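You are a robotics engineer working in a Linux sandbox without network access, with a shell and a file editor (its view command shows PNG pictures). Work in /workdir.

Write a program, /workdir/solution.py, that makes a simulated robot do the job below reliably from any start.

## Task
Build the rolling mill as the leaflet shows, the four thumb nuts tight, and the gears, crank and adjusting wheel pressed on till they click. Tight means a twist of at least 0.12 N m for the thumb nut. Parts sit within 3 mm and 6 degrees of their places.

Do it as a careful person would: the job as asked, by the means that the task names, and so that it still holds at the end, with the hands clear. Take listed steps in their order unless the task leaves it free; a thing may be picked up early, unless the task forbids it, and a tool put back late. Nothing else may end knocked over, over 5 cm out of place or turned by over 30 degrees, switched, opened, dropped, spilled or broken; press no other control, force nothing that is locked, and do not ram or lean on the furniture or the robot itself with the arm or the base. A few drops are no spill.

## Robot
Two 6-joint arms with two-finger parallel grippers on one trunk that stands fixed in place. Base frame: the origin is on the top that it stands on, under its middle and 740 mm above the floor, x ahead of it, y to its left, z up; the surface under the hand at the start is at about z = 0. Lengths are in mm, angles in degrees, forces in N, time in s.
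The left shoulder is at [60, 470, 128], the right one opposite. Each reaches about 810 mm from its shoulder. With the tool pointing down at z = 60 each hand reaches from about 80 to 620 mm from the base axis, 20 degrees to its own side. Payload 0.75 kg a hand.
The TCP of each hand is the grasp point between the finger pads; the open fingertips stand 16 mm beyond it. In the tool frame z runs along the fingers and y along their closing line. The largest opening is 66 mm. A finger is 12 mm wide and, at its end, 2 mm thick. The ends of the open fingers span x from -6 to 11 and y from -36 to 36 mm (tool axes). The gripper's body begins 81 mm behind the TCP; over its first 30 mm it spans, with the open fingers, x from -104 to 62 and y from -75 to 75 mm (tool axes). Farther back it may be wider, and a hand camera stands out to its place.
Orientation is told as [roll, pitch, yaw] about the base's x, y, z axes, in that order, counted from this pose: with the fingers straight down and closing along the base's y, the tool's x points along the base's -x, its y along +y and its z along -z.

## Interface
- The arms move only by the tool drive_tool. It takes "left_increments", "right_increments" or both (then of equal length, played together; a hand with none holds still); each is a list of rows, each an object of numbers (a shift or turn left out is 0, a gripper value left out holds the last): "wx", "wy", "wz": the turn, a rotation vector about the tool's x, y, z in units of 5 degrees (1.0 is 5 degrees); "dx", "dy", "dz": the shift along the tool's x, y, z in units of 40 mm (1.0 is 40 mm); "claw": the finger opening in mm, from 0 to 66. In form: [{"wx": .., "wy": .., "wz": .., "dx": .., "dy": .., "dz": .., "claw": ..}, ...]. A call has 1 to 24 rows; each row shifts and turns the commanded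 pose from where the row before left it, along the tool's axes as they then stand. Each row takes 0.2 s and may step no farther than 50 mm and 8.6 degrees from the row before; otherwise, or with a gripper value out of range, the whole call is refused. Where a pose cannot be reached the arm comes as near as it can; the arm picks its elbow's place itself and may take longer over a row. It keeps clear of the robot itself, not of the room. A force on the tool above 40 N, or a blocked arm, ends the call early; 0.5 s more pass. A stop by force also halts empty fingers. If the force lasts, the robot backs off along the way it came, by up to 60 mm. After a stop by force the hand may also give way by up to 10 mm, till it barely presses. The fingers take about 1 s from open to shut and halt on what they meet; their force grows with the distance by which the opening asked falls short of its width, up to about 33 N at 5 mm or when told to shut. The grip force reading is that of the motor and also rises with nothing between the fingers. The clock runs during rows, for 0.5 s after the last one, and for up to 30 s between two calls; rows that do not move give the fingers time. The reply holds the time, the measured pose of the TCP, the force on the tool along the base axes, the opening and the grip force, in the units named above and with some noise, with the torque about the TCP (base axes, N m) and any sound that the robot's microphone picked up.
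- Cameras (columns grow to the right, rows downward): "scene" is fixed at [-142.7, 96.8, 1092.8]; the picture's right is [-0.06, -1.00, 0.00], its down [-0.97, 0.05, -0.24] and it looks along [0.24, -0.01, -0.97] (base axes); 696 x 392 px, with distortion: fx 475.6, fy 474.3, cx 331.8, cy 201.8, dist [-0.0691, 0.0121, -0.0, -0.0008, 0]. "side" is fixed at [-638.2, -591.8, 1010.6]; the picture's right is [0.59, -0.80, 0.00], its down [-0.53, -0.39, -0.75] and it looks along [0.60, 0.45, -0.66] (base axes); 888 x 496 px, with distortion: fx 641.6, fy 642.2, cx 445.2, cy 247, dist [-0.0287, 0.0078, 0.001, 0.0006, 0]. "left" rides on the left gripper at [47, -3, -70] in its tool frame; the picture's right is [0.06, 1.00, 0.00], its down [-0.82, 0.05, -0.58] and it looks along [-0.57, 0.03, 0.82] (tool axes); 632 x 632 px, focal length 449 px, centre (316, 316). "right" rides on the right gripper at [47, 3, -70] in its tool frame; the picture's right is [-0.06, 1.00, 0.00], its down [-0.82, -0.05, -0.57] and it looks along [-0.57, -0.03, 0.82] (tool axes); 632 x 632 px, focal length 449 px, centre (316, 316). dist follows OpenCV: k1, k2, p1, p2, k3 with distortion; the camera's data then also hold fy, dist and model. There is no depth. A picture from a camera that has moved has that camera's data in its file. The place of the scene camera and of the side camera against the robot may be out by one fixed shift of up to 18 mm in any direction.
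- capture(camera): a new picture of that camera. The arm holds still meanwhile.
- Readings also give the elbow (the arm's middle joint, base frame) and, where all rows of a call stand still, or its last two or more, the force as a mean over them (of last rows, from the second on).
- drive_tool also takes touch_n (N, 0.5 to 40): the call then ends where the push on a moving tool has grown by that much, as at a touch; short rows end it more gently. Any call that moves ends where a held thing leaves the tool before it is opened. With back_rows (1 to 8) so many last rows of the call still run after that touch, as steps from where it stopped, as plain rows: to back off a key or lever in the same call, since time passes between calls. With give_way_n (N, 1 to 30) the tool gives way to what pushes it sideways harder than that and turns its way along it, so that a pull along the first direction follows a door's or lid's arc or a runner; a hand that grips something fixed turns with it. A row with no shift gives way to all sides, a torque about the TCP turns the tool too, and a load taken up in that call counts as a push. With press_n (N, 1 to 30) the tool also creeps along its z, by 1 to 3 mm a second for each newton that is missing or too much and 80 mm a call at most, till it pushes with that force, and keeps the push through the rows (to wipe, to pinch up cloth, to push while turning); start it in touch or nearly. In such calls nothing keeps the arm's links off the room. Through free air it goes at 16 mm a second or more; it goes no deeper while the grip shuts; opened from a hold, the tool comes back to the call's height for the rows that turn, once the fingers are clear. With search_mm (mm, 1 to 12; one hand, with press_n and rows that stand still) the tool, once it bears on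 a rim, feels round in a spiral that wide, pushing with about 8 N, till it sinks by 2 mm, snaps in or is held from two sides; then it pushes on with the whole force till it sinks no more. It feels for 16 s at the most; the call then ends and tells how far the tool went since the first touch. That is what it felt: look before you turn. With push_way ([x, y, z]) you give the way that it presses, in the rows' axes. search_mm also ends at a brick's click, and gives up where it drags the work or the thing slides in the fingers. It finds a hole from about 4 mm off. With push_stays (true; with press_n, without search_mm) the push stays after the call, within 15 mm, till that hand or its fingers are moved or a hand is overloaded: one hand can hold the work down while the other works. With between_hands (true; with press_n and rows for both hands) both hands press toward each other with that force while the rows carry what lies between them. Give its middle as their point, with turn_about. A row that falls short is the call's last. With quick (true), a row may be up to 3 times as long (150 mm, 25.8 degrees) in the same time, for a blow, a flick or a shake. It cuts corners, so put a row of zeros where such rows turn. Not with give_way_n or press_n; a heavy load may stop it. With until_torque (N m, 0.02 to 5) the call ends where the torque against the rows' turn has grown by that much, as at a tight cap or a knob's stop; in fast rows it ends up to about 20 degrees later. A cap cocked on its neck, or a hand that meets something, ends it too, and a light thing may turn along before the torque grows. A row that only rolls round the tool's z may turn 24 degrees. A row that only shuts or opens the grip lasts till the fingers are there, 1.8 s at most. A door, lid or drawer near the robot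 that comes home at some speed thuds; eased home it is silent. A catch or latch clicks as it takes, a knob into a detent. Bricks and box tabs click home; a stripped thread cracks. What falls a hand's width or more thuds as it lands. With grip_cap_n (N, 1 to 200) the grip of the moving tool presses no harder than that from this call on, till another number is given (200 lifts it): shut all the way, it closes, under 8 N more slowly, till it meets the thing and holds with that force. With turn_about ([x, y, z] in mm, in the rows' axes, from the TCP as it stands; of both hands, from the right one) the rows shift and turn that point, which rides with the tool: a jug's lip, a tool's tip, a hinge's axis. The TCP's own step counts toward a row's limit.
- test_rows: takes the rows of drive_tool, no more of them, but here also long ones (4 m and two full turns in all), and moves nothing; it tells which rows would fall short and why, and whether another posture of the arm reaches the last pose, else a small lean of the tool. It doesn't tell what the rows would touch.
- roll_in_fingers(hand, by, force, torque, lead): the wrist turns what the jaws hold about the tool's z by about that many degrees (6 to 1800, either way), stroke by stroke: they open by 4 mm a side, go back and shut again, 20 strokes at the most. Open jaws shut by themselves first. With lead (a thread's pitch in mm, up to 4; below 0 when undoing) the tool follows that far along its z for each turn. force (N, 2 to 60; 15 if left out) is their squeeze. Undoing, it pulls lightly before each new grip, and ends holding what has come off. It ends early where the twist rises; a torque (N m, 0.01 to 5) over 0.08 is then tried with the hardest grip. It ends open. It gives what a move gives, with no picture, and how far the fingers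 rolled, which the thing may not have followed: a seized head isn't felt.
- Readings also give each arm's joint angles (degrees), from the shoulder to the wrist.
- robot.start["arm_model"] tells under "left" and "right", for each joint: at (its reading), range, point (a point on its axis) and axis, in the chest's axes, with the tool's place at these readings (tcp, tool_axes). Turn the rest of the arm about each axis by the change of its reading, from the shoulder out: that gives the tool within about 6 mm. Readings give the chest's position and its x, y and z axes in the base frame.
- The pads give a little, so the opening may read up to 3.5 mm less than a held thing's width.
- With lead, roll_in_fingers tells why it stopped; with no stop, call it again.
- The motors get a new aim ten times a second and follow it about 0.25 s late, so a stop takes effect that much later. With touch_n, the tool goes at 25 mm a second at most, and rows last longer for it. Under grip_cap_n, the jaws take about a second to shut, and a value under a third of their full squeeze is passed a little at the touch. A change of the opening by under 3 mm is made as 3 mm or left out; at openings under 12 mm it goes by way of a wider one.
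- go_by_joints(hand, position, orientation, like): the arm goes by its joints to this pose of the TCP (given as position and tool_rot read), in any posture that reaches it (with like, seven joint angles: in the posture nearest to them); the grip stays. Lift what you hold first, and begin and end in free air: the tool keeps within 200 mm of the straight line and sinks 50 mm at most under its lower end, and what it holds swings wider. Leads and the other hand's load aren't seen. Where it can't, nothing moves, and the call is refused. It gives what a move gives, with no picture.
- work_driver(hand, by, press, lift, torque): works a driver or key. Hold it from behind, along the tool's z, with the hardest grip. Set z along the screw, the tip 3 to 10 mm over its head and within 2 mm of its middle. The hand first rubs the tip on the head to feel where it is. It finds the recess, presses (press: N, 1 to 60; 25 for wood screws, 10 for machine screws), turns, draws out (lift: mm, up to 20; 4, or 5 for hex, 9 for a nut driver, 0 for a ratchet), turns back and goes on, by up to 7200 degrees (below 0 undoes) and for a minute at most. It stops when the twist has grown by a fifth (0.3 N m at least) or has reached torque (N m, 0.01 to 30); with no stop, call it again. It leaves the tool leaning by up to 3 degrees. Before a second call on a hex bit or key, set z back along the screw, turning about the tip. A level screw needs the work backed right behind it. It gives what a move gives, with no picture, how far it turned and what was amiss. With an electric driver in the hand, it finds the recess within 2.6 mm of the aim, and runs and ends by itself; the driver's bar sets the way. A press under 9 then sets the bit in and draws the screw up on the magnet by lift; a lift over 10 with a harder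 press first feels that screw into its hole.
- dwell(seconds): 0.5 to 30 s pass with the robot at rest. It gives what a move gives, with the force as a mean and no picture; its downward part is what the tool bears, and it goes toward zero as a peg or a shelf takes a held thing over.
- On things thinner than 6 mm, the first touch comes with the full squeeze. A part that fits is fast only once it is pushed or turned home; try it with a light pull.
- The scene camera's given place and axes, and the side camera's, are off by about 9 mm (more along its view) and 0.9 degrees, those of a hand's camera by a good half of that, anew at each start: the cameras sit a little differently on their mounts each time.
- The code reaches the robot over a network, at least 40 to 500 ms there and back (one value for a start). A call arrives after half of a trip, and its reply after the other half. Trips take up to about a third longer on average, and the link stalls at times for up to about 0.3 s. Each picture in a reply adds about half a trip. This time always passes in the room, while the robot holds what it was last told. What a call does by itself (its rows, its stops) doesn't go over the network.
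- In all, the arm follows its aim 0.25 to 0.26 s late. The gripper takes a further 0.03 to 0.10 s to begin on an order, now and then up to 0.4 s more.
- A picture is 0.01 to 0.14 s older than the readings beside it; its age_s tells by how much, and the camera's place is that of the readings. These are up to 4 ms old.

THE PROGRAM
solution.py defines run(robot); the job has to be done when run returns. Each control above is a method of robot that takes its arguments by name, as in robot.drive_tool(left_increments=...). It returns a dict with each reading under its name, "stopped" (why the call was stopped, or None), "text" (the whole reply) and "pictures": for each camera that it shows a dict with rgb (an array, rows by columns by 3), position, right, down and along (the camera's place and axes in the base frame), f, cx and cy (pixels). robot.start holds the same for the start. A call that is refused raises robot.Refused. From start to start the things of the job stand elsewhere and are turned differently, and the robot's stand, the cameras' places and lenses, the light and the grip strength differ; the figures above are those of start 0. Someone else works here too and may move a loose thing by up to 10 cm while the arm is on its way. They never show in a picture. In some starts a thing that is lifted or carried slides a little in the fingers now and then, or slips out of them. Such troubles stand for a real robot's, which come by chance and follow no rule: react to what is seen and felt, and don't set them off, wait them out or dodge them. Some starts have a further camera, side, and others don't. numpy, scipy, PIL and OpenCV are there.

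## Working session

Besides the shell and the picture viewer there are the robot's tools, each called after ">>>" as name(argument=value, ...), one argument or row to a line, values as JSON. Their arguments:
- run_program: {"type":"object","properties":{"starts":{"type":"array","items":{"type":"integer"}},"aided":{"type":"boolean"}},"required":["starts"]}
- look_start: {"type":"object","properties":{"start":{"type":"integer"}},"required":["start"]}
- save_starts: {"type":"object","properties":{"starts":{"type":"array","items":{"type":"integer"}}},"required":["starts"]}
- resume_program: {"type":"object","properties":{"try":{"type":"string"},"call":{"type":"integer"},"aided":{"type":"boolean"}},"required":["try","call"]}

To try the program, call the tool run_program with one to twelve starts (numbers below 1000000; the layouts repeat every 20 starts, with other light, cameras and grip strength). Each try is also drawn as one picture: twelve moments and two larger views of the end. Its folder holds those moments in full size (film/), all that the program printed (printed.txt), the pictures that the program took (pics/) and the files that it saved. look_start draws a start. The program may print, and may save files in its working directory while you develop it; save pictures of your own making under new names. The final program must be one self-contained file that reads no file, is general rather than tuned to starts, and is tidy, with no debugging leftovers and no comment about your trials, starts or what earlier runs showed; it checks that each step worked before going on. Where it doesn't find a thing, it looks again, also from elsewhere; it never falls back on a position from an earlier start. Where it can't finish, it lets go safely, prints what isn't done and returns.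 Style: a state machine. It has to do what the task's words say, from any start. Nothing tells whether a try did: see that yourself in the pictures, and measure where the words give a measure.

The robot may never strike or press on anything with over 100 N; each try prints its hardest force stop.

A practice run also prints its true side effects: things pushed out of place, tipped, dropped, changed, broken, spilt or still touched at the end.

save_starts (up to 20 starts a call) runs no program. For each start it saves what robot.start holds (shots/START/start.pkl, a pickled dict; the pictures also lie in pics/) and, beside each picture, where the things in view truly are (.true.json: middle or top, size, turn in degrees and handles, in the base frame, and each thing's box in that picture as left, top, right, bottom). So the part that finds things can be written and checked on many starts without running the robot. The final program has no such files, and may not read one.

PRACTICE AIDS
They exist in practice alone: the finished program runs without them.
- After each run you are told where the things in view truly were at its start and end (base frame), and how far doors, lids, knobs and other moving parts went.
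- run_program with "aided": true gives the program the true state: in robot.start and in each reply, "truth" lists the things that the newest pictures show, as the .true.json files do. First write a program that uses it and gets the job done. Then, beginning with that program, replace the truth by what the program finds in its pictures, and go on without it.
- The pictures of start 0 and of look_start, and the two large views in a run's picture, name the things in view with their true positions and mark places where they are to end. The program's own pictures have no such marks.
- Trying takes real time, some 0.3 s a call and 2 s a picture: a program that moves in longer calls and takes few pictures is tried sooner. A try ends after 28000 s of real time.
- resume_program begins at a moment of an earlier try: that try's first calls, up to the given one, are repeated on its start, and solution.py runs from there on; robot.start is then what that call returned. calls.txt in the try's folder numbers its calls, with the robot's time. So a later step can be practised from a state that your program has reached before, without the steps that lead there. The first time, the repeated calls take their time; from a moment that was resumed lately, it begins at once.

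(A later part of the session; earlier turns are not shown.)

```bash
cd /workdir; cat src/00_head* src/10_geometry* src/20_shape* src/30_parts*
```

```text
"""Builds the rolling mill of the leaflet with two soft-jointed arms.

Every thing is found by fitting its edges in the hand cameras' pictures.  One Kalman filter holds
the things' poses together with the errors of the arms and cameras, so each part is aimed at its
place as the hand that holds it sees both.  A state machine takes the leaflet's steps in order and
checks each before the next.  Lengths are in mm, angles in degrees, forces in N.
"""

import contextlib
import dataclasses
import functools
import itertools

import cv2
import numpy as np
from scipy.spatial.transform import Rotation


# ---------------------------------------------------------------- geometry

X, Y, Z = np.eye(3)


def unit(v):
    return v / np.maximum(np.linalg.norm(v, axis=-1, keepdims=True), 1e-9)


def turn(axis, degrees):
    """A 4 x 4 turn about an axis through the origin."""
    pose = np.eye(4)
    pose[:3, :3] = cv2.Rodrigues(np.asarray(axis, float) * np.radians(degrees))[0]
    return pose


def shift(x=0.0, y=0.0, z=0.0):
    pose = np.eye(4)
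    pose[:3, 3] = x, y, z
    return pose


def inverse(pose):
    back = np.eye(4)
    back[:3, :3] = pose[:3, :3].T
    back[:3, 3] = -pose[:3, :3].T @ pose[:3, 3]
    return back


def apply(pose, points):
    return points @ pose[:3, :3].T + pose[:3, 3]


def from_twist(twist):
    """The pose for six numbers: a shift in mm and a rotation vector in degrees."""
    return shift(*twist[:3]) @ turn(twist[3:], 1.0)


def to_twist(pose):
    return np.r_[pose[:3, 3], Rotation.from_matrix(pose[:3, :3]).as_rotvec(degrees=True)]


def apart(a, b):
    """Distance and angle between two poses."""
    twist = to_twist(inverse(a) @ b)
    return np.linalg.norm(twist[:3]), np.linalg.norm(twist[3:])


def between(a, b, share):
    return a @ from_twist(share * to_twist(inverse(a) @ b))


def heading(pose):
    return np.degrees(np.arctan2(pose[1, 0], pose[0, 0]))


def wrapped(degrees, period=360.0):
    return (degrees + period / 2) % period - period / 2


def spread(*sigmas):
    return np.diag(np.square(np.array(sigmas, float)))


def carried(pose):
    """Takes a small twist in the axes of `pose` to the same motion in its parent's axes."""
    rot = pose[:3, :3]
    return np.block([[rot, np.radians(np.cross(pose[:3, 3], rot.T).T)], [np.zeros((3, 3)), rot]])


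def raised(pose, height):
    return shift(z=height) @ pose


# ---------------------------------------------------------------- shapes

class Shape:
    """A thing as the camera finds it: points along its edges, and solids that hide what lies behind."""

    def __init__(self, spacing=1.5):
        self.spacing = spacing
        self.runs = []
        self.boxes = []
        self.rods = []

    def count(self, length):
        return max(2, int(length / self.spacing))

    def add(self, points, along, outward=(0, 0, 0), radius=0.0, side=0, weight=1.0, bright=0):
        """`bright` is 1 where the edge's left, seen from outside, is the brighter side, and -1 for its right."""
        n = len(points)
        self.runs.append(np.column_stack([
            points, np.broadcast_to(along, (n, 3)), np.broadcast_to(outward, (n, 3)),
            np.tile([radius, side, weight, len(self.runs), bright], (n, 1))]))

    def line(self, a, b, **kind):
        a, b = np.array(a, float), np.array(b, float)
        n = self.count(np.linalg.norm(b - a))
        self.add(a + np.outer((np.arange(n) + 0.5) / n, b - a), unit(b - a), **kind)

    def loop(self, corners, **kind):
        for a, b in zip(corners, corners[1:] + corners[:1]):
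            self.line(a, b, **kind)

    def ring(self, axis, centre, radius, arc=(0, 360), **kind):
        u, v = np.eye(3)[(axis + 1) % 3], np.eye(3)[(axis + 2) % 3]
        pieces = max(1, round((arc[1] - arc[0]) / 90))
        ends = np.radians(np.linspace(*arc, pieces + 1))
        for first, last in zip(ends, ends[1:]):
            n = self.count(1.3 * radius * (last - first)) + 1
            angle = (first + (last - first) * (np.arange(n) + 0.5) / n)[:, None]
            self.add(centre + radius * (np.cos(angle) * u + np.sin(angle) * v),
                     np.cos(angle) * v - np.sin(angle) * u, **kind)

    def solid(self, low, high, inset=0.3):
        self.boxes.append((np.array(low, float) + inset, np.array(high, float) - inset))

    def box(self, low, high, rounding=0.0, foot=0.5, weight=1.0):
        """A block with its twelve edges; `foot` weighs those that it stands on."""
        self.solid(low, high, 0.3 + 0.35 * rounding)
        core = np.array([np.add(low, rounding), np.subtract(high, rounding)])
        for axis, first, second in itertools.product(range(3), (0, 1), (0, 1)):
            ends, outward = core.copy(), np.zeros(3)
            for other, end in (((axis + 1) % 3, first), ((axis + 2) % 3, second)):
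                ends[:, other] = core[end, other]
                outward[other] = 2 * end - 1
            share = foot if outward[2] < 0 else 1.0
            if share:
                self.line(*ends, outward=unit(outward), radius=rounding, weight=weight * share)

    def rod(self, axis, start, length, radius, rims=(1.0, 1.0), weight=1.0):
        """A cylinder with its two flanks and, as `rims` weighs them, its two rims."""
        start = np.array(start, float)
        end = start + length * np.eye(3)[axis]
        self.rods.append((axis, start, length, radius))
        for side in (-1, 1) if weight else ():
            self.line(start, end, radius=radius, side=side, weight=weight)
        for centre, share in zip((start, end), rims):
            if share:
                self.ring(axis, centre, radius, weight=share)

    def table(self):
        return np.vstack(self.runs)

    def core(self):
        """A few points spread through the thing's body."""
        edges = self.table[::len(self.table) // 60, :3]
        points = np.vstack([edges.mean(axis=0) + share * (edges - edges.mean(axis=0)) for share in (0.8, 0.45)])
        points = points[self.distance(points) < 0]
        return points[::len(points) // 20]

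    def outline(self, eye):
        """Where the edges lie as seen from `eye`: points, directions, and which of them face it."""
        points, along, outward = self.table[:, 0:3], self.table[:, 3:6], self.table[:, 6:9]
        radius, side = self.table[:, 9:10], self.table[:, 10:11]
        sight = eye - points
        sight -= along * np.sum(sight * along, axis=1, keepdims=True)
        sine = np.minimum(radius / np.maximum(np.linalg.norm(sight, axis=1, keepdims=True), 1e-6), 1)
        sight = unit(sight)
        across = np.cross(along, sight)
        lean = np.sum(across * outward, axis=1, keepdims=True)
        across = across * np.where(side, side, np.sign(lean)) * np.sqrt(1 - sine ** 2) + sight * sine
        grazed = (side != 0) | (np.abs(lean) > 0.707)
        facing = grazed[:, 0] | (np.sum(sight * outward, axis=1) >= 0)
        return points + radius * np.where(grazed, across, outward), along, facing

    def hides(self, points, eye):
        """Which of the points this thing's solids keep from `eye`."""
        way = eye - points + 1e-7
        first = 0.5 / np.linalg.norm(way, axis=1)
        hidden = np.zeros(len(points), bool)
        for low, high in self.boxes:
            a, b = (low - points) / way, (high - points) / way
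            hidden |= np.maximum(np.minimum(a, b).max(1), first) < np.minimum(np.maximum(a, b).min(1), 1)
        for axis, start, length, radius in self.rods:
            others = [(axis + 1) % 3, (axis + 2) % 3]
            offset, flat = (points - start)[:, others], way[:, others]
            square = np.sum(flat ** 2, axis=1)
            middle = -np.sum(offset * flat, axis=1) / square
            depth = middle ** 2 - (np.sum(offset ** 2, axis=1) - (radius - 0.25) ** 2) / square
            half = np.sqrt(np.maximum(depth, 0))
            a = (start[axis] + 0.25 - points[:, axis]) / way[:, axis]
            b = a + (length - 0.5) / way[:, axis]
            hidden |= (np.maximum.reduce([middle - half, np.minimum(a, b), first])
                       < np.minimum(np.minimum(middle + half, np.maximum(a, b)), 1))
        return hidden

    def distance(self, points):
        """How far the points lie from this thing's solids."""
        gaps = [np.maximum(low - points, points - high) for low, high in self.boxes]
        for axis, start, length, radius in self.rods:
            offset = np.roll(points - start, -axis, axis=-1)
            gaps.append(np.stack([np.abs(offset[..., 0] - length / 2) - length / 2,
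                                  np.hypot(offset[..., 1], offset[..., 2]) - radius], axis=-1))
        return np.min([np.linalg.norm(np.maximum(gap, 0), axis=-1) + np.minimum(gap.max(axis=-1), 0) for gap in gaps], axis=0)


# ---------------------------------------------------------------- the mill's parts
# Upright parts have their origin under their middle, rollers in the middle of the barrel.
# The frame's x runs along the rollers to the drive side; its nameplate faces -y.

POSTS = list(itertools.product((-40, 40), (-22, 22)))
POST_TOP = 145.2
YOKE_TOP = 136.0
NUT_SEAT = 137.0
TRAY_FLOOR = 6.0
HUB_WIDTH, GEAR_FACE = 21.0, 8.0


def frame_shape(posts):
    shape = Shape(2.0)
    shape.box((-61.8, -54.8, 0), (61.8, 54.8, 10), rounding=1.3)
    shape.box((-51.3, -33.1, 6), (51.3, 33.1, 50), rounding=3.4, foot=0)
    shape.loop([(x, -33.2, z) for x, z in ((-35.2, 17.8), (35.2, 17.8), (35.2, 43.3), (-35.2, 43.3))])
    for x, y in itertools.product((-48, 48), (-44, 44)):
        shape.loop([(x + 6.26 * np.sin(a), y + 6.26 * np.cos(a), 17) for a in np.arange(6) * np.pi / 3])
        shape.rod(2, (x, y, 10), 7, 5.6, rims=(0, 0), weight=0)
    for x, y in posts:
        shape.rod(2, (x, y, 50), 82, 4, rims=(0, 0))
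        shape.rod(2, (x, y, 132), POST_TOP - 132.7, 4, rims=(0, 0), weight=0.5)
        shape.ring(2, (x, y, POST_TOP), 3, weight=1.5)
    return shape


def block_shape(height, notch_below, notch_above):
    shape = Shape()
    half, end, notch = 8.9, 29.85, 7.4
    shape.solid((-9, -notch - 1, notch * notch_below), (9, notch + 1, height - notch * notch_above))
    for side in (-1, 1):
        shape.solid((-9, min(side * notch, side * 30), 0), (9, max(side * notch, side * 30), height))
        shape.ring(2, (0, side * 22, height - 1), 4.4, bright=-1, weight=1.5)
        for y in (-end, end):
            shape.line((side * half, y, 0), (side * half, y, height))
    for z, notched, arc, weight in ((0, notch_below, (0, 180), 0.6), (height, notch_above, (180, 360), 1.0)):
        for first, last in ((-end, -notch), (notch, end)) if notched else ((-end, end),):
            shape.loop([(-half, first, z), (half, first, z), (half, last, z), (-half, last, z)], weight=weight)
        for x in (-half, half) if notched else ():
            shape.ring(0, (x, 0, z), notch, arc)
    return shape


def roller_shape(tip):
    shape = Shape()
    shape.rod(0, (-29.5, 0, 0), 59, 15.9)
    shape.rod(0, (-52, 0, 0), 22.5, 7, rims=(1, 0))
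    shape.rod(0, (29.5, 0, 0), 21.5, 7, rims=(0, 1))
    shape.rod(0, (51, 0, 0), tip - 51, 5, rims=(0, 1))
    return shape


def groove_shape():
    shape = Shape()
    for x in (1.1, 7.1, 13.5, 16, 21.2, 24.5):
        shape.ring(0, (x, 0, 0), 15.9, (15, 165))
    return shape


def yoke_shape():
    shape = Shape()
    quarter = [(48.9, 29.9), (31.1, 29.9), (31.1, 14.9)]
    half = quarter + [(-x, y) for x, y in reversed(quarter)]
    corners = half + [(-x, -y) for x, y in half]
    shape.loop([(x, y, 0) for x, y in corners], weight=0.6)
    shape.loop([(x, y, 11.7) for x, y in corners])
    for x, y in corners:
        shape.line((x, y, 0), (x, y, 11.7))
    for x, y in POSTS:
        shape.ring(2, (x, y, 10.8), 4.4, bright=-1, weight=1.5)
    shape.solid((-32, -15, 0), (32, 15, 11.7))
    shape.solid((-49, -30, 0), (-31, 30, 11.7))
    shape.solid((31, -30, 0), (49, 30, 11.7))
    shape.rod(2, (0, 0, 11.7), 8.3, 10.3, rims=(0.5, 1))
    shape.rod(2, (0, 0, 20), 11.3, 4, rims=(0, 0))
    shape.ring(2, (0, 0, 32), 3.3)
    return shape


def nut_shape():
    shape = Shape(1.0)
    shape.rod(2, (0, 0, 0), 12.8, 10.45, rims=(0.5, 0))
    shape.ring(2, (0, 0, 14), 9.45)
    shape.ring(2, (0, 0, 12.7), 4.3, bright=-1, weight=2)
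    return shape


def add_hub(shape, foot):
    shape.rod(2, (0, 0, foot), 13.6 - foot, HUB_WIDTH / 2, rims=(0.5, 1))
    shape.ring(2, (0, 0, 13.7), 5.35, bright=-1, weight=2)


def gear_shape():
    shape = Shape(1.0)
    shape.rod(2, (0, 0, 0), GEAR_FACE, 16.6, rims=(0.3, 0.6), weight=0.5)
    add_hub(shape, GEAR_FACE)
    return shape


def crank_shape():
    shape = Shape()
    add_hub(shape, 0)
    shape.box((7, -6.9, 0), (54.7, 6.9, 6.6), rounding=1.0)
    shape.rod(2, (46.8, 0, 9), 40, 7.8, rims=(0, 0))
    shape.ring(2, (46.8, 0, 53.7), 5.5, weight=0.5)
    return shape


def wheel_shape():
    shape = Shape(1.2)
    shape.rod(2, (0, 0, 0), 13, 10, rims=(0, 0), weight=0)
    shape.rod(2, (0, 0, 13), 10, 21.85, rims=(0.7, 1))
    shape.ring(2, (0, 0, 25.3), 20, weight=0.4)
    for angle in range(0, 360, 18):
        tick = apply(turn(Z, angle), np.array([(14, -0.45, 25.5), (18.3, -0.45, 25.5), (18.3, 0.45, 25.5), (14, 0.45, 25.5)]))
        shape.line(*tick[:2], bright=1)
        shape.line(*tick[2:], bright=1)
    return shape


@dataclasses.dataclass(eq=False)
class Kind:
    """A sort of part: its looks, the turn after which they repeat, its weight, how high its origin rests, and
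    the score that a fit of it needs."""
    name: str
    shape: Shape
    colour: str
    period: float
    weight: float = 0.0
    rest: float = 0.0
    least: float = 0.55


GROOVES = groove_shape()
PLINTH = Kind("frame", frame_shape([]), "green", 360)
FRAME = Kind("frame", frame_shape(POSTS), "green", 360)
BEARING = Kind("bottom bearing", block_shape(20, False, True), "copper", 180, 1.4)
SPACER = Kind("spacer bearing", block_shape(33, True, True), "brass", 180, 2.2)
PRESSURE = Kind("pressure block", block_shape(21, True, False), "grey", 180, 1.4)
PLAIN = Kind("plain roller", roller_shape(81.5), "grey", 360, 4.2, rest=16, least=0.45)
GROOVED = Kind("grooved roller", roller_shape(64.7), "grey", 360, 4.0, rest=16, least=0.45)
YOKE = Kind("yoke", yoke_shape(), "green", 180, 3.0)
NUT = Kind("thumb nut", nut_shape(), "brass", 0, 0.3)
GEAR = Kind("gear", gear_shape(), "grey", 0, 0.5)
CRANK = Kind("crank", crank_shape(), "red", 360, 0.6)
WHEEL = Kind("adjusting wheel", wheel_shape(), "black", 18, 0.4, least=0.5)

COLOURS = {
    # bounds on the hue, the saturation, and the brightness against the picture's median
    "green": ((95, 180), (0.09, 9), (0, 9)),
    "red": ((-35, 35), (0.12, 9), (0, 9)),
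    "copper": ((20, 62), (0.12, 9), (0, 9)),
    "brass": ((54, 100), (0.15, 9), (0, 9)),
    "grey": ((-181, 181), (0, 0.2), (0.3, 9)),
    "black": ((-181, 181), (0, 0.3), (0, 1.2)),
}
```

```bash
cd /workdir; cat src/40_view* src/50_belief* src/55_joints*
```

```text
# ---------------------------------------------------------------- fitting shapes to pictures

DRAWS = 1.3 * np.random.default_rng(0).standard_normal((1500, 6))


@dataclasses.dataclass
class Fit:
    """A shape's pose in one picture, how well its edges were met, and what they tell about it."""
    pose: np.ndarray
    score: float = 0.0
    seen: float = 0.0
    information: np.ndarray = None
    pull: np.ndarray = None


class View:
    """One picture, the camera's pose, and the things known to stand in it."""

    def __init__(self, picture, pose):
        self.rgb = picture["rgb"]
        self.pose = pose
        self.focal = picture["f"]
        self.centre = np.array([picture["cx"], picture["cy"]]) - 0.5
        self.size = np.array(self.rgb.shape[1::-1])
        self.blind = np.zeros(self.rgb.shape[:2], np.uint8)
        self.standing = []
        image = cv2.GaussianBlur(np.sqrt(self.rgb.astype(np.float32) + 10), (0, 0), 0.7)
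        self.slope = [cv2.Scharr(image, cv2.CV_32F, *way) for way in ((1, 0), (0, 1))]
        grain = np.percentile(np.sum(self.slope[0][::3, ::3] ** 2 + self.slope[1][::3, ::3] ** 2, axis=2), 40)
        self.slope = [s / (np.sqrt(grain) + 0.7) for s in self.slope]

    def pixels(self, points):
        """Pixels of points given in the camera's axes."""
        return points[..., :2] / np.maximum(points[..., 2:], 5.0) * self.focal + self.centre

    def project(self, points):
        return self.pixels(apply(inverse(self.pose), points))

    def shows(self, pixels, border=3):
        inside = np.all((pixels > border) & (pixels < self.size - 1 - border), axis=-1)
        at = np.where(inside[..., None], pixels + 0.5, 0).astype(int)
        return inside & (self.blind[at[..., 1], at[..., 0]] == 0)

    def visible(self, shape, pose):
        """The edge points of a shape that this picture shows: points, directions, rows of its table."""
        eye = inverse(pose) @ self.pose[:, 3]
        points, along, facing = shape.outline(eye[:3])
        rows = np.flatnonzero(facing & self.shows(self.project(apply(pose, points))))
        mouths = points + np.abs(shape.table[:, 13:14]) * Z
        rows = rows[~shape.hides(mouths[rows], eye[:3])]
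        for other, other_pose in self.standing:
            back = inverse(other_pose)
            rows = rows[~other.hides(apply(back @ pose, mouths[rows]), (back @ self.pose)[:3, 3])]
        return points[rows], along[rows], rows

    def linearise(self, pose, points, along):
        """Pixels of edge points, the edges' normals there, and how a twist of the pose moves them."""
        local = inverse(self.pose) @ pose
        placed = apply(local, points)
        pixels = self.pixels(placed)
        run = self.pixels(placed + 0.1 * along @ local[:3, :3].T) - pixels
        normals = unit(run[:, ::-1] * [1, -1])
        depth = np.maximum(placed[:, 2:], 5.0)
        outward = -np.sum(normals * (pixels - self.centre), axis=1, keepdims=True)
        rate = np.hstack([normals * self.focal, outward]) / depth @ local[:3, :3]
        return pixels, normals, np.hstack([rate, np.radians(np.cross(points, rate))]), np.linalg.norm(run, axis=1) * 10

    def edges(self, pixels, normals, bright, reach):
        """Along each normal: the offsets at which the picture has an edge of that direction, and its clarity."""
        offsets = np.arange(-np.ceil(reach) - 1, np.ceil(reach) + 1.5, 0.5)
        line = pixels[:, None] + offsets[None, :, None] * normals[:, None]
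        tangent = (normals[:, ::-1] * [1, -1])[:, None]
        gx, gy = (sum(cv2.remap(s, (line + k * tangent).astype(np.float32), None, cv2.INTER_LINEAR,
                                borderMode=cv2.BORDER_REPLICATE) for k in (-1.2, 0, 1.2)) / 3 for s in self.slope)
        nx, ny = normals[:, 0, None, None], normals[:, 1, None, None]
        rise = gx * nx + gy * ny
        height = np.linalg.norm(rise, axis=2) * (rise.sum(axis=2) * bright[:, None] >= 0)
        skew = np.linalg.norm(gx * ny - gy * nx, axis=2)[:, 1:-1]
        before, here, after = height[:, :-2], height[:, 1:-1], height[:, 2:]
        peak = (here >= before) & (here > after) & self.shows(line[:, 1:-1], 1)
        fine = 0.25 * (before - after) / np.minimum(before - 2 * here + after, -1e-6)
        clarity = np.maximum(here - 1.5 * skew, 0) ** 2
        return offsets[1:-1] + np.clip(fine, -0.5, 0.5), np.where(peak, clarity / (clarity + 4.0), 0)

    def match(self, pixels, normals, bright, blur):
        """The likeliest edge near each point: its offset, and the trust that it earns."""
        offsets, clarity = self.edges(pixels, normals, bright, 2.5 * blur)
        likely = clarity ** 2 * np.exp(-0.5 * (offsets / blur) ** 2)
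        total = likely.sum(axis=1)
        return np.sum(likely * offsets, axis=1) / (total + 1e-9), total / (total + 0.15)

    def fit(self, shape, prior, doubt, start=None, blurs=(4, 3, 2, 1.5, 1, 1, 0.8)):
        """Draws a shape onto the picture's edges, held to `prior` with the covariance `doubt`."""
        pose = prior if start is None else start
        stiffness = np.linalg.inv(doubt)
        for step, blur in enumerate(blurs):
            if step % 2 == 0:
                points, along, rows = self.visible(shape, pose)
                if len(rows) < 8:
                    return Fit(pose)
            pixels, normals, rates, stretch = self.linearise(pose, points, along)
            offsets, trust = self.match(pixels, normals, shape.table[rows, 13], blur)
            length = shape.table[rows, 11] * np.minimum(stretch * shape.spacing, 5.0)
            runs = shape.table[rows, 12].astype(int)
            weights = length * trust
            weights = weights / (15.0 + np.bincount(runs, weights)[runs]) / (0.4 * blur) ** 2
            information = rates.T @ (rates * weights[:, None])
            pull = rates.T @ (weights * offsets)
            twist = np.linalg.solve(information + stiffness, pull - stiffness @ to_twist(inverse(prior) @ pose))
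            pose = pose @ from_twist(twist)
        return Fit(pose, np.sum(length * trust) / np.sum(length), np.sum(length), information, pull - information @ twist)

    def field(self):
        """The crisp edges' directions as doubled angles, blurred so that a rough pose already meets them."""
        gx, gy = self.slope
        xx, yy, xy = np.sum(gx * gx, axis=2), np.sum(gy * gy, axis=2), np.sum(gx * gy, axis=2)
        height = np.sqrt(xx + yy)
        crisp = np.maximum(height - 0.8 * cv2.GaussianBlur(height, (0, 0), 2.5), 0) ** 2 * (self.blind == 0)
        field = np.dstack([xx - yy, 2 * xy]) * (crisp / (crisp + 2) / (xx + yy + 1))[..., None]
        return cv2.GaussianBlur(field.astype(np.float32), (0, 0), 1.6)

    def scan(self, shape, pose, twists):
        """Rough scores of a shape at many small twists off a pose."""
        points, along, rows = self.visible(shape, pose)
        if len(rows) < 20:
            return np.zeros(len(twists))
        points, along, rows = (values[::len(rows) // 120 + 1] for values in (points, along, rows))
        _, normals, _, stretch = self.linearise(pose, points, along)
        moved = points + twists[:, None, :3] + np.cross(np.radians(twists[:, None, 3:]), points)
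        field = cv2.remap(self.field, self.project(apply(pose, moved)).astype(np.float32), None, cv2.INTER_LINEAR)
        nx, ny = normals.T
        weights = shape.table[rows, 11] * np.minimum(stretch * shape.spacing, 5.0)
        return (field[..., 0] * (nx * nx - ny * ny) + field[..., 1] * 2 * nx * ny) @ weights / weights.sum()

    def locate(self, shape, prior, doubt):
        """The best fit of a shape that is expected at `prior`, begun from several likely poses."""
        points, along, rows = self.visible(shape, prior)
        if len(rows) < 20:
            return Fit(prior)
        rates = self.linearise(prior, points, along)[2]
        root = np.linalg.cholesky(doubt)
        twists, starts = DRAWS @ root.T, []
        scores = self.scan(shape, prior, twists) - 0.001 * np.sum(DRAWS ** 2, axis=1)
        for twist in twists[np.argsort(-scores)[:40]]:
            if len(starts) < 8 and all(np.std(rates @ (twist - other)) > 1.8 for other in starts):
                starts.append(twist)
        fits = [self.fit(shape, prior, doubt)]
        fits += [self.fit(shape, prior, doubt, prior @ from_twist(twist), (2.5, 2, 1.5, 1, 1, 0.8)) for twist in starts]
        strain = [np.sum(np.linalg.solve(root, to_twist(inverse(prior) @ fit.pose)) ** 2) for fit in fits]
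        return fits[np.argmax([fit.score - 0.002 * cost for fit, cost in zip(fits, strain)])]

    def marked(self, shape, pose):
        """Whether the picture has a shape's holes and ticks, or its edges if it has none of those."""
        points, along, rows = self.visible(shape, pose)
        bright = shape.table[rows, 13]
        telling = (bright != 0) | ~shape.table[:, 13].any()
        if telling.sum() < 10:
            return False
        pixels, normals, _, _ = self.linearise(pose, points[telling], along[telling])
        return self.match(pixels, normals, bright[telling], 1.5)[1].mean() > 0.2

    def bears_out(self, kind, fit):
        """Whether a fit is good enough, and of the right colour and markings, to be a part of this kind."""
        if kind in (PLAIN, GROOVED) and self.marked(GROOVES, fit.pose) != (kind is GROOVED):
            return False
        return (fit.score > kind.least and self.marked(kind.shape, fit.pose)
                and self.coloured(kind.colour, apply(fit.pose, kind.shape.core)))

    def tones(self):
        red, green, blue = np.moveaxis(cv2.blur(self.rgb.astype(np.float32), (3, 3)) + 2, 2, 0)
        brightness = np.maximum(red, green)
        return np.dstack([np.log(red / green), np.log(green / blue), brightness / np.median(brightness[self.blind == 0])])

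    def coloured(self, colour, points):
        """Whether a set of points, or each of several sets, shows a colour on average."""
        pixels = self.project(points)
        shown = self.shows(pixels)[..., None]
        at = np.where(shown, pixels + 0.5, 0).astype(int)
        tone = np.sum(self.tones[at[..., 1], at[..., 0]] * shown, axis=-2) / (shown.sum(axis=-2) + 1e-9)
        red, yellow, brightness = np.moveaxis(tone, -1, 0)
        values = np.stack([np.degrees(np.arctan2(yellow, red)), np.hypot(red, yellow), brightness], axis=-1)
        low, high = np.transpose(COLOURS[colour])
        return (shown.mean(axis=(-2, -1)) > 0.6) & np.all((values >= low) & (values < high), axis=-1)

    def search(self, kind, low, high, level, headings, most):
        """The likeliest poses of a kind of part that rests at `level` between the corners `low` and `high`."""
        side = 44
        grid = np.array([(x, y, 0) for x in range(1 - side // 2, side // 2, 2) for y in range(1 - side // 2, side // 2, 2)])
        found = []
        for x, y in itertools.product(*(np.arange(a + side / 2, b + side / 2, side) for a, b in zip(low, high))):
            if not self.shows(self.project(grid + [x, y, level])).any():
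                continue
            for angle in headings:
                pose = shift(x, y, level + kind.rest) @ turn(Z, angle)
                steps = grid[self.coloured(kind.colour, grid[:, None] + apply(pose, kind.shape.core))]
                if len(steps):
                    scores = self.scan(kind.shape, pose, np.hstack([steps @ pose[:3, :3], 0 * steps]))
                    found.append((scores.max(), shift(*steps[scores.argmax()]) @ pose))
        poses = []
        for score, pose in sorted(found, key=lambda entry: -entry[0]):
            if score > 0.05 and all(gap > 8 or angle > 20 for gap, angle in (apart(pose, other) for other in poses)):
                poses.append(pose)
                if len(poses) == most:
                    break
        return poses


# ---------------------------------------------------------------- what is believed

PICTURE_DOUBT = spread(0.15, 0.15, 0.25, 0.05, 0.05, 0.05)


class Belief:
    """A Kalman filter over a tree of poses: joints, tools, cameras, the frame and its parts."""

    def __init__(self):
        self.nodes = []
        self.doubt = np.zeros((0, 0))

    def enlist(self, node):
        self.nodes.append(node)
        self.doubt = np.pad(self.doubt, (0, 6))
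        return slice(len(self.doubt) - 6, len(self.doubt))

    def rates(self, node):
        """How the state's errors move a node, as a twist in the base frame."""
        rates = np.zeros((6, len(self.doubt)))
        while node is not None:
            rates[:, node.slot] = node.own_rates()
            node = node.parent
        return rates

    def relation(self, camera, node):
        """The rates of a node's pose as a camera sees it, and the doubt of that pose and of a picture of it."""
        rates = carried(inverse(node.pose)) @ (self.rates(node) - self.rates(camera))
        lens = carried(inverse(node.pose) @ camera.pose)
        return rates, rates @ self.doubt @ rates.T, lens @ PICTURE_DOUBT @ lens.T

    def learn(self, camera, node, fit):
        """Takes in what a fit tells about a node and the camera that saw it."""
        rates, known, noise = self.relation(camera, node)
        surprise = fit.pull - fit.information @ to_twist(inverse(fit.pose) @ node.pose)
        gain = self.doubt @ rates.T @ np.linalg.inv(np.eye(6) + fit.information @ (known + noise))
        change = gain @ surprise
        self.doubt = self.doubt - gain @ fit.information @ rates @ self.doubt
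        self.doubt = (self.doubt + self.doubt.T) / 2
        for each in self.nodes:
            each.nudge(change[each.slot])


class Node:
    """A pose that is known only roughly, relative to a parent (None for the base frame)."""

    def __init__(self, belief, parent, local, doubt):
        self.belief = belief
        self.slot = belief.enlist(self)
        self.attach(parent, local, doubt)

    def attach(self, parent, local, doubt):
        self.parent, self.local = parent, local
        self.fade(0.0, doubt)

    def fade(self, kept, doubt):
        """Keeps only a share of what is known about this node, and adds a doubt."""
        self.belief.doubt[self.slot] *= kept
        self.belief.doubt[:, self.slot] *= kept
        self.belief.doubt[self.slot, self.slot] += doubt

    @property
    def pose(self):
        return self.local if self.parent is None else self.parent.pose @ self.local

    def own_rates(self):
        return carried(self.pose)

    def nudge(self, twist):
        self.local = self.local @ from_twist(twist)


class Thing(Node):
    """The frame or one of its parts."""

    def __init__(self, belief, kind):
        super().__init__(belief, None, np.eye(4), np.zeros((6, 6)))
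        self.kind = kind
        self.built_in = False


# ---------------------------------------------------------------- the arms' kinematics
# A posture is the six angles waist, shoulder, elbow, forearm roll, wrist pitch and wrist roll.

UPPER_ARM = np.array([59.55, 0, 300.0])
FOREARM, HAND_LENGTH = 300.0, 199.7
JOINT_RANGE = np.array([[-175, -104, 2, -175, -105, -175], [175, 70, 178, 175, 126, 175]])
STIFFNESS = np.array([0.75, 2.4, 2.4, 0.2, 0.65, 0.2])  # N m a degree
DOWNWARD = turn(Y, 180)


class Joints(Node):
    """An arm's joints: their readings, and the offsets by which the true angles differ from them."""

    def __init__(self, belief, sign):
        super().__init__(belief, None, np.zeros(6), spread(*[2.5] * 6))
        self.sign = sign
        self.shoulder = np.array([60, -470 * sign, 128.0])
        self.axes = [sign * Z, Y, Y, sign * X, Y, sign * X]
        self.read = np.zeros(6)

    def chain(self, angles):
        """The pose of each joint's link, and last the tool's."""
        links = [shift(*self.shoulder), np.eye(4), shift(*UPPER_ARM) @ turn(Y, -90), shift(FOREARM), np.eye(4), np.eye(4)]
        poses = [np.eye(4)]
        for link, axis, angle in zip(links, self.axes, angles):
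            poses.append(poses[-1] @ link @ turn(axis, angle))
        return poses[1:] + [poses[-1] @ shift(HAND_LENGTH) @ turn(Y, 90)]

    def place(self, angles):
        return self.chain(angles)[-1]

    def solve(self, pose, wrist_up):
        """The angles that put the tool at a pose, with the wrist bent down or up; None beyond reach."""
        wrist = apply(pose, -HAND_LENGTH * Z) - self.shoulder
        out, span, upper = np.hypot(*wrist[:2]), np.linalg.norm(wrist), np.linalg.norm(UPPER_ARM)
        cosine = (upper ** 2 + span ** 2 - FOREARM ** 2) / (2 * upper * span)
        if abs(cosine) > 1:
            return None
        lean = np.arctan2(out, wrist[2]) - np.arccos(cosine)
        waist, shoulder, slope = np.degrees([
            np.arctan2(wrist[1], wrist[0]), lean - np.arctan2(UPPER_ARM[0], UPPER_ARM[2]),
            np.arctan2(upper * np.cos(lean) - wrist[2], out - upper * np.sin(lean))])
        rest = turn(Y, -slope) @ turn(Z, -waist) @ pose @ turn(Y, -90)
        bend = -1 if wrist_up else 1
        roll, pitch, spin = np.degrees([
            np.arctan2(bend * rest[1, 0], -bend * rest[2, 0]), bend * np.arccos(np.clip(rest[0, 0], -1, 1)),
            np.arctan2(bend * rest[0, 1], bend * rest[0, 2])])
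        return np.array([self.sign * waist, shoulder, slope - shoulder + 90, self.sign * roll, pitch, self.sign * spin])

    def nearest(self, pose, like):
        """Of the angles that put the tool at a pose, those nearest to `like`; None beyond reach."""
        both = [self.solve(pose, wrist_up) for wrist_up in (False, True)]
        return None if both[0] is None else min(both, key=lambda angles: np.abs(angles - like).sum())

    def screws(self, angles):
        """The twist in the base frame that one degree of each joint gives the tool."""
        return np.column_stack([carried(link) @ np.r_[0, 0, 0, axis] for link, axis in zip(self.chain(angles), self.axes)])

    def yielding(self, angles, force, behind=0.0):
        """By how much the joints give way to a force that acts so far behind the TCP."""
        point = apply(self.place(angles), -behind * Z)
        return np.r_[np.degrees(force), np.cross(point, force)] @ self.screws(angles) / 1000 / STIFFNESS

    @property
    def pose(self):
        return self.place(self.read + self.local)

    def own_rates(self):
        return self.screws(self.read + self.local)

    def nudge(self, twist):
        self.local = self.local + twist
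```

```bash
cd /workdir; cat src/60_hand*
```

```text
# ---------------------------------------------------------------- one arm with its gripper and camera

LENS = shift(47, 0, -70) @ turn(Y, -35.1) @ turn(Z, 90)
LENS_SKEW = 3.43
MOUNT_DOUBT = spread(4, 4, 7, 0.5, 0.5, 0.5)
SLACK_DOUBT = spread(0.5, 0.5, 0.5, 0.12, 0.12, 0.12)
FINGERTIP, PAD = 17.0, 3.0
# A finger's corners: far side at the root, both ends of the tip, and the outer edge that faces the camera.
FINGER = np.array([(-23.6, 6.2, -44), (-1.1, -0.1, 17.6), (7.6, -0.1, 17.6), (8.7, 1.9, 17.6), (15, 15.8, -14)])
BODY = np.array([(x, y, -98, 20) for x in (-18, 8) for y in range(-58, 59, 29)]
                + [(0, 0, -135, 40), (0, 0, -170, 38), (0, 0, -205, 45), (-55, 0, -118, 26), (-88, 0, -118, 30),
                   (49, 0, -72, 14)])
HAND_WEIGHT = 4.6
HELD_UP = 12.0
LEAST_PLAY = np.array([0.23, 0.12, 0.1, 0.08, 0.1, 0.25])


class Setback(Exception):
    """A step did not go as planned."""


def finger_corners(width):
    return [(FINGER + [0, width / 2, 0]) * [1, side, 1] for side in (-1, 1)]


class Hand:
    """Moves an arm so that its true pose, not just its command, gets where it is wanted."""

    def __init__(self, robot, side, belief):
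        self.robot, self.side = robot, side
        sign = 1 if side == "right" else -1
        self.joints = Joints(belief, sign)
        self.tool = Node(belief, self.joints, np.eye(4), SLACK_DOUBT)
        self.camera = Node(belief, self.tool, turn(Z, sign * LENS_SKEW) @ LENS, MOUNT_DOUBT)
        self.held = None
        self.heard = ""
        self.mounted = False
        self.note(robot.start)
        self.last_look = self.joints.read
        # A joint is commanded beyond where it is wanted: by its sag, by the `slack` of its friction, by a learned `lead`.
        self.slack, self.lead = np.zeros(6), np.zeros(6)
        self.rest()

    def note(self, reply):
        """Takes in the readings of a reply."""
        angles = np.delete(reply[self.side + "_joint angles"], 2)
        pose = shift(*reply[self.side + "_position"])
        pose[:3, :3] = Rotation.from_euler("xyz", reply[self.side + "_tool_rot"], degrees=True).as_matrix()
        self.joints.read = self.refined(angles, pose @ DOWNWARD)
        self.width = reply[self.side + "_grip_width"]
        self.felt = np.array(reply[self.side + "_wrist_force"])
        self.twist = -np.array(reply[self.side + "_wrist_torque"]) @ (pose @ DOWNWARD)[:3, 2]
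        self.listen(reply)
        return reply

    def listen(self, reply):
        self.heard += "".join(line for line in reply["text"].splitlines() if "heard" in line)

    @property
    def clicked(self):
        return "snap" in self.heard or "click" in self.heard

    def refined(self, angles, pose):
        """Joint readings, made as fine as the reading of the tool's pose."""
        now = self.joints.place(angles)
        scale = np.array([1, 1, 1, 2, 2, 2])
        rates = scale[:, None] * (carried(inverse(now)) @ self.joints.screws(angles))
        return angles + np.linalg.solve(rates.T @ rates + 0.02 * np.eye(6), rates.T @ (scale * to_twist(inverse(now) @ pose)))

    def posture(self, pose, like=None):
        """The readings at which the tool truly has a pose; None where it can't get there."""
        target = pose @ inverse(self.tool.local)
        angles = self.joints.solve(target, False)
        if angles is None:
            return None
        if like is not None:
            angles = self.joints.nearest(target, like)
        elif abs(angles[3]) > 90:
            angles = self.joints.solve(target, True)
        angles = angles - self.joints.local
        free = np.all((angles > JOINT_RANGE[0] + 3) & (angles < JOINT_RANGE[1] - 3)) and angles[2] > 22
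        return angles if free else None

    def pose_at(self, posture):
        return self.joints.place(posture + self.joints.local) @ self.tool.local

    def hull(self, width=None):
        """Balls (middle and radius, in the tool's axes) that cover the hand and what it holds."""
        points = []
        for corners in finger_corners(self.width if width is None else width):
            points += [np.linspace(corners[a], corners[b], 6) for a, b in ((1, 0), (3, 4))]
        if self.held is not None:
            edges = self.held.kind.shape.table[:, :3]
            points.append(apply(self.held.local, edges[::len(edges) // 40]))
        points = np.vstack(points)
        return np.vstack([BODY, np.column_stack([points, np.ones(len(points))])])

    def sag(self, posture):
        weight = 0 if self.held is None else self.held.kind.weight
        return self.joints.yielding(posture, -HAND_WEIGHT * Z, 100) + self.joints.yielding(posture, -weight * Z - self.force)

    def play(self, posture):
        """How far each joint's command may stray before the joint follows it."""
        return LEAST_PLAY + 0.6 * np.abs(self.joints.yielding(posture, -HAND_WEIGHT * Z, 100))

    def rest(self):
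        """Where the command is no longer known, takes it to be the one that holds the arm as it stands."""
        self.wanted, self.force, self.adrift = self.joints.read, np.zeros(3), True
        self.aim = self.joints.place(self.wanted - self.sag(self.wanted) + self.slack + self.lead)

    def resume(self):
        """Lifts the arm a little by an order that is not relative, so that its command is known again."""
        angles = self.posture(raised(self.tool.pose, 8), self.joints.read)
        if angles is None:
            angles = self.joints.read
        slack = np.clip(angles - self.joints.read, -self.play(angles), self.play(angles))
        command = angles - self.sag(angles) + slack
        aim = self.joints.place(command)
        orientation = Rotation.from_matrix((aim @ DOWNWARD)[:3, :3]).as_euler("xyz", degrees=True)
        with contextlib.suppress(self.robot.Refused):
            self.note(self.robot.go_by_joints(hand=self.side, position=aim[:3, 3].tolist(),
                                              orientation=orientation.tolist(), like=np.insert(command, 2, 0).tolist()))
            self.aim, self.wanted, self.slack, self.lead, self.adrift = aim, angles, slack, np.zeros(6), False
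            self.catch_up()

    def send(self, rows, **options):
        """Plays rows, and tells why they were cut short, if they were."""
        for first in range(0, len(rows), 24):
            reply = self.note(self.robot.drive_tool(**{self.side + "_increments": rows[first:first + 24]}, **options))
            if reply["stopped"] or "out of reach" in reply["text"]:
                self.rest()
                return reply["stopped"] or "out of reach"
        return None

    def drive(self, rows):
        stop = self.send(rows)
        if stop:
            raise Setback(f"the {self.side} arm was stopped: {stop}")

    def nudge(self, way):
        """Shifts the command along the tool's axes."""
        count = int(np.linalg.norm(way) / 8) + 1
        self.drive([dict(zip(("dx", "dy", "dz"), (way / count / 40).tolist()))] * count)
        self.rest()

    @property
    def rolled(self):
        return self.joints.sign * self.joints.read[5]

    def roll(self, claw, angle, pace, **options):
        """Sets the grip, then rolls the hand round what is between its pads, so many degrees a row."""
        count = int(abs(angle - self.rolled) / pace) + 1
        rows = [{"claw": float(claw)}] + [{"wz": float(angle - self.rolled) / count / 5}] * count
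        stop = self.send(rows, turn_about=[PAD, 0, 0], **options)
        self.rest()
        return stop

    def rows_to(self, posture):
        """The rows that command the arm on to a posture."""
        self.wanted = posture
        aim = self.joints.place(posture - self.sag(posture) + self.slack + self.lead)
        gap, angle = apart(self.aim, aim)
        count = int(max(gap / 49, angle / 8.4)) + 1
        rows = []
        for pose in [between(self.aim, aim, (k + 1) / count) for k in range(count)]:
            twist = to_twist(inverse(self.aim) @ pose) / [40, 40, 40, 5, 5, 5]
            rows.append(dict(zip(("dx", "dy", "dz", "wx", "wy", "wz"), twist.tolist())))
            self.aim = pose
        return rows

    def steer(self, postures, claw=None, learn=1.0):
        """Plays a path, and learns a share of how far the joints trail at its end."""
        rows = []
        for posture in postures:
            play = self.play(posture)
            self.slack = np.clip(self.slack + 2 * (posture - self.wanted), -play, play)
            rows += self.rows_to(posture)
        if claw is not None:
            rows[0]["claw"] = float(claw)
        self.drive(rows + [{}])
        self.catch_up(learn)

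    def settle(self):
        """Waits for the hand, which drifts on unread for a while after the wrist has been nearly straight."""
        self.note(self.robot.dwell(seconds=3.5))
        self.catch_up()

    def catch_up(self, share=1.0):
        trail = share * (self.wanted - self.joints.read)
        self.lead, self.wanted = np.clip(self.lead + trail, -4, 4), self.wanted - trail

    def glide(self, goal, step=15, claw=None, learn=1.0):
        """Goes straight to a pose."""
        start = self.pose_at(self.wanted)
        gap, angle = apart(start, goal)
        count = int(max(gap / step, angle / 6)) + 1
        postures = [self.wanted]
        for k in range(count):
            postures.append(self.posture(between(start, goal, (k + 1) / count), postures[-1]))
            if postures[-1] is None:
                raise Setback(f"a pose is out of the {self.side} arm's reach")
        self.steer(postures[1:], claw, learn)

    def creep(self, goals):
        """Steps through poses in free air.  The joints stick at rest, so only a steady advance homes in on a line."""
        for goal in goals:
            self.glide(goal, learn=0.6)

    def feed(self, goal, way):
        """Goes to a pose along a direction, in touch with a guide, till it is there or held up."""
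        left = (goal - self.pose_at(self.wanted))[:3, 3] @ way
        for step in itertools.chain((2.5, 2.5, 5), itertools.repeat(12)):
            left -= np.clip(left - 1, 2.5, step)
            self.glide(shift(*-left * way) @ goal, step=4, learn=0)
            if -self.felt @ way > HELD_UP or (goal - self.tool.pose)[:3, 3] @ way < 1 or left < -9:
                return

    def bear(self, force):
        """Stays where it has got to, and presses there with a force."""
        self.wanted, before = self.joints.read, self.force
        rows = []
        for self.force in np.linspace(before, force, 4)[1:]:
            rows += self.rows_to(self.wanted)
        self.drive(rows + [{}, {}])

    def grip(self, width):
        self.drive([{"claw": float(width)}, {}])

    def photo(self):
        """A picture of this hand's camera, and the joint readings that go with it."""
        reply = self.robot.capture(camera=self.side)
        self.listen(reply)
        picture = reply["pictures"][self.side]
        pose = shift(*picture["position"])
        pose[:3, :3] = Rotation.from_matrix(np.column_stack([picture[way] for way in ("right", "down", "along")])).as_matrix()
        self.joints.read = self.refined(self.joints.read, pose @ inverse(turn(Z, self.joints.sign * LENS_SKEW) @ LENS))
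        return picture, self.joints.read

    def view(self, picture, read):
        """A picture as a view from where the camera is believed to have been, with the fingers masked."""
        kept = np.exp(-np.abs(read - self.last_look).sum() / 80)
        self.joints.read = self.last_look = read
        self.tool.local = from_twist(kept * to_twist(self.tool.local))
        self.tool.fade(kept, (1 - kept ** 2) * SLACK_DOUBT)
        view = View(picture, self.camera.pose)
        for corners, side in zip(finger_corners(self.width), (-1, 1)):
            outline = view.project(apply(self.tool.pose, np.vstack([corners, corners[-1] + [0, side * 80, 0]])))
            below = [[outline[-1, 0], 1500], outline[0] + 3 * (outline[0] - outline[1])]
            polygon = np.vstack([outline, below]).astype(np.int32)
            cv2.fillPoly(view.blind, [polygon], 1)
            cv2.polylines(view.blind, [polygon], True, 1, 9)
        return view

    def find_mount(self, picture):
        """Learns from the outline of the open fingers how the camera sits on the gripper."""
        fingers = Shape(2.0)
        for corners in finger_corners(self.width):
            for a, b in ((0, 1), (1, 2), (3, 4)):
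                fingers.line(corners[a], corners[b])
        view = View(picture, self.camera.pose)
        _, known, noise = self.tool.belief.relation(self.camera, self.tool)
        fit = view.locate(fingers, self.tool.pose, known + noise)
        self.mounted = fit.score > 0.6
        if self.mounted:
            self.tool.belief.learn(self.camera, self.tool, fit)
```

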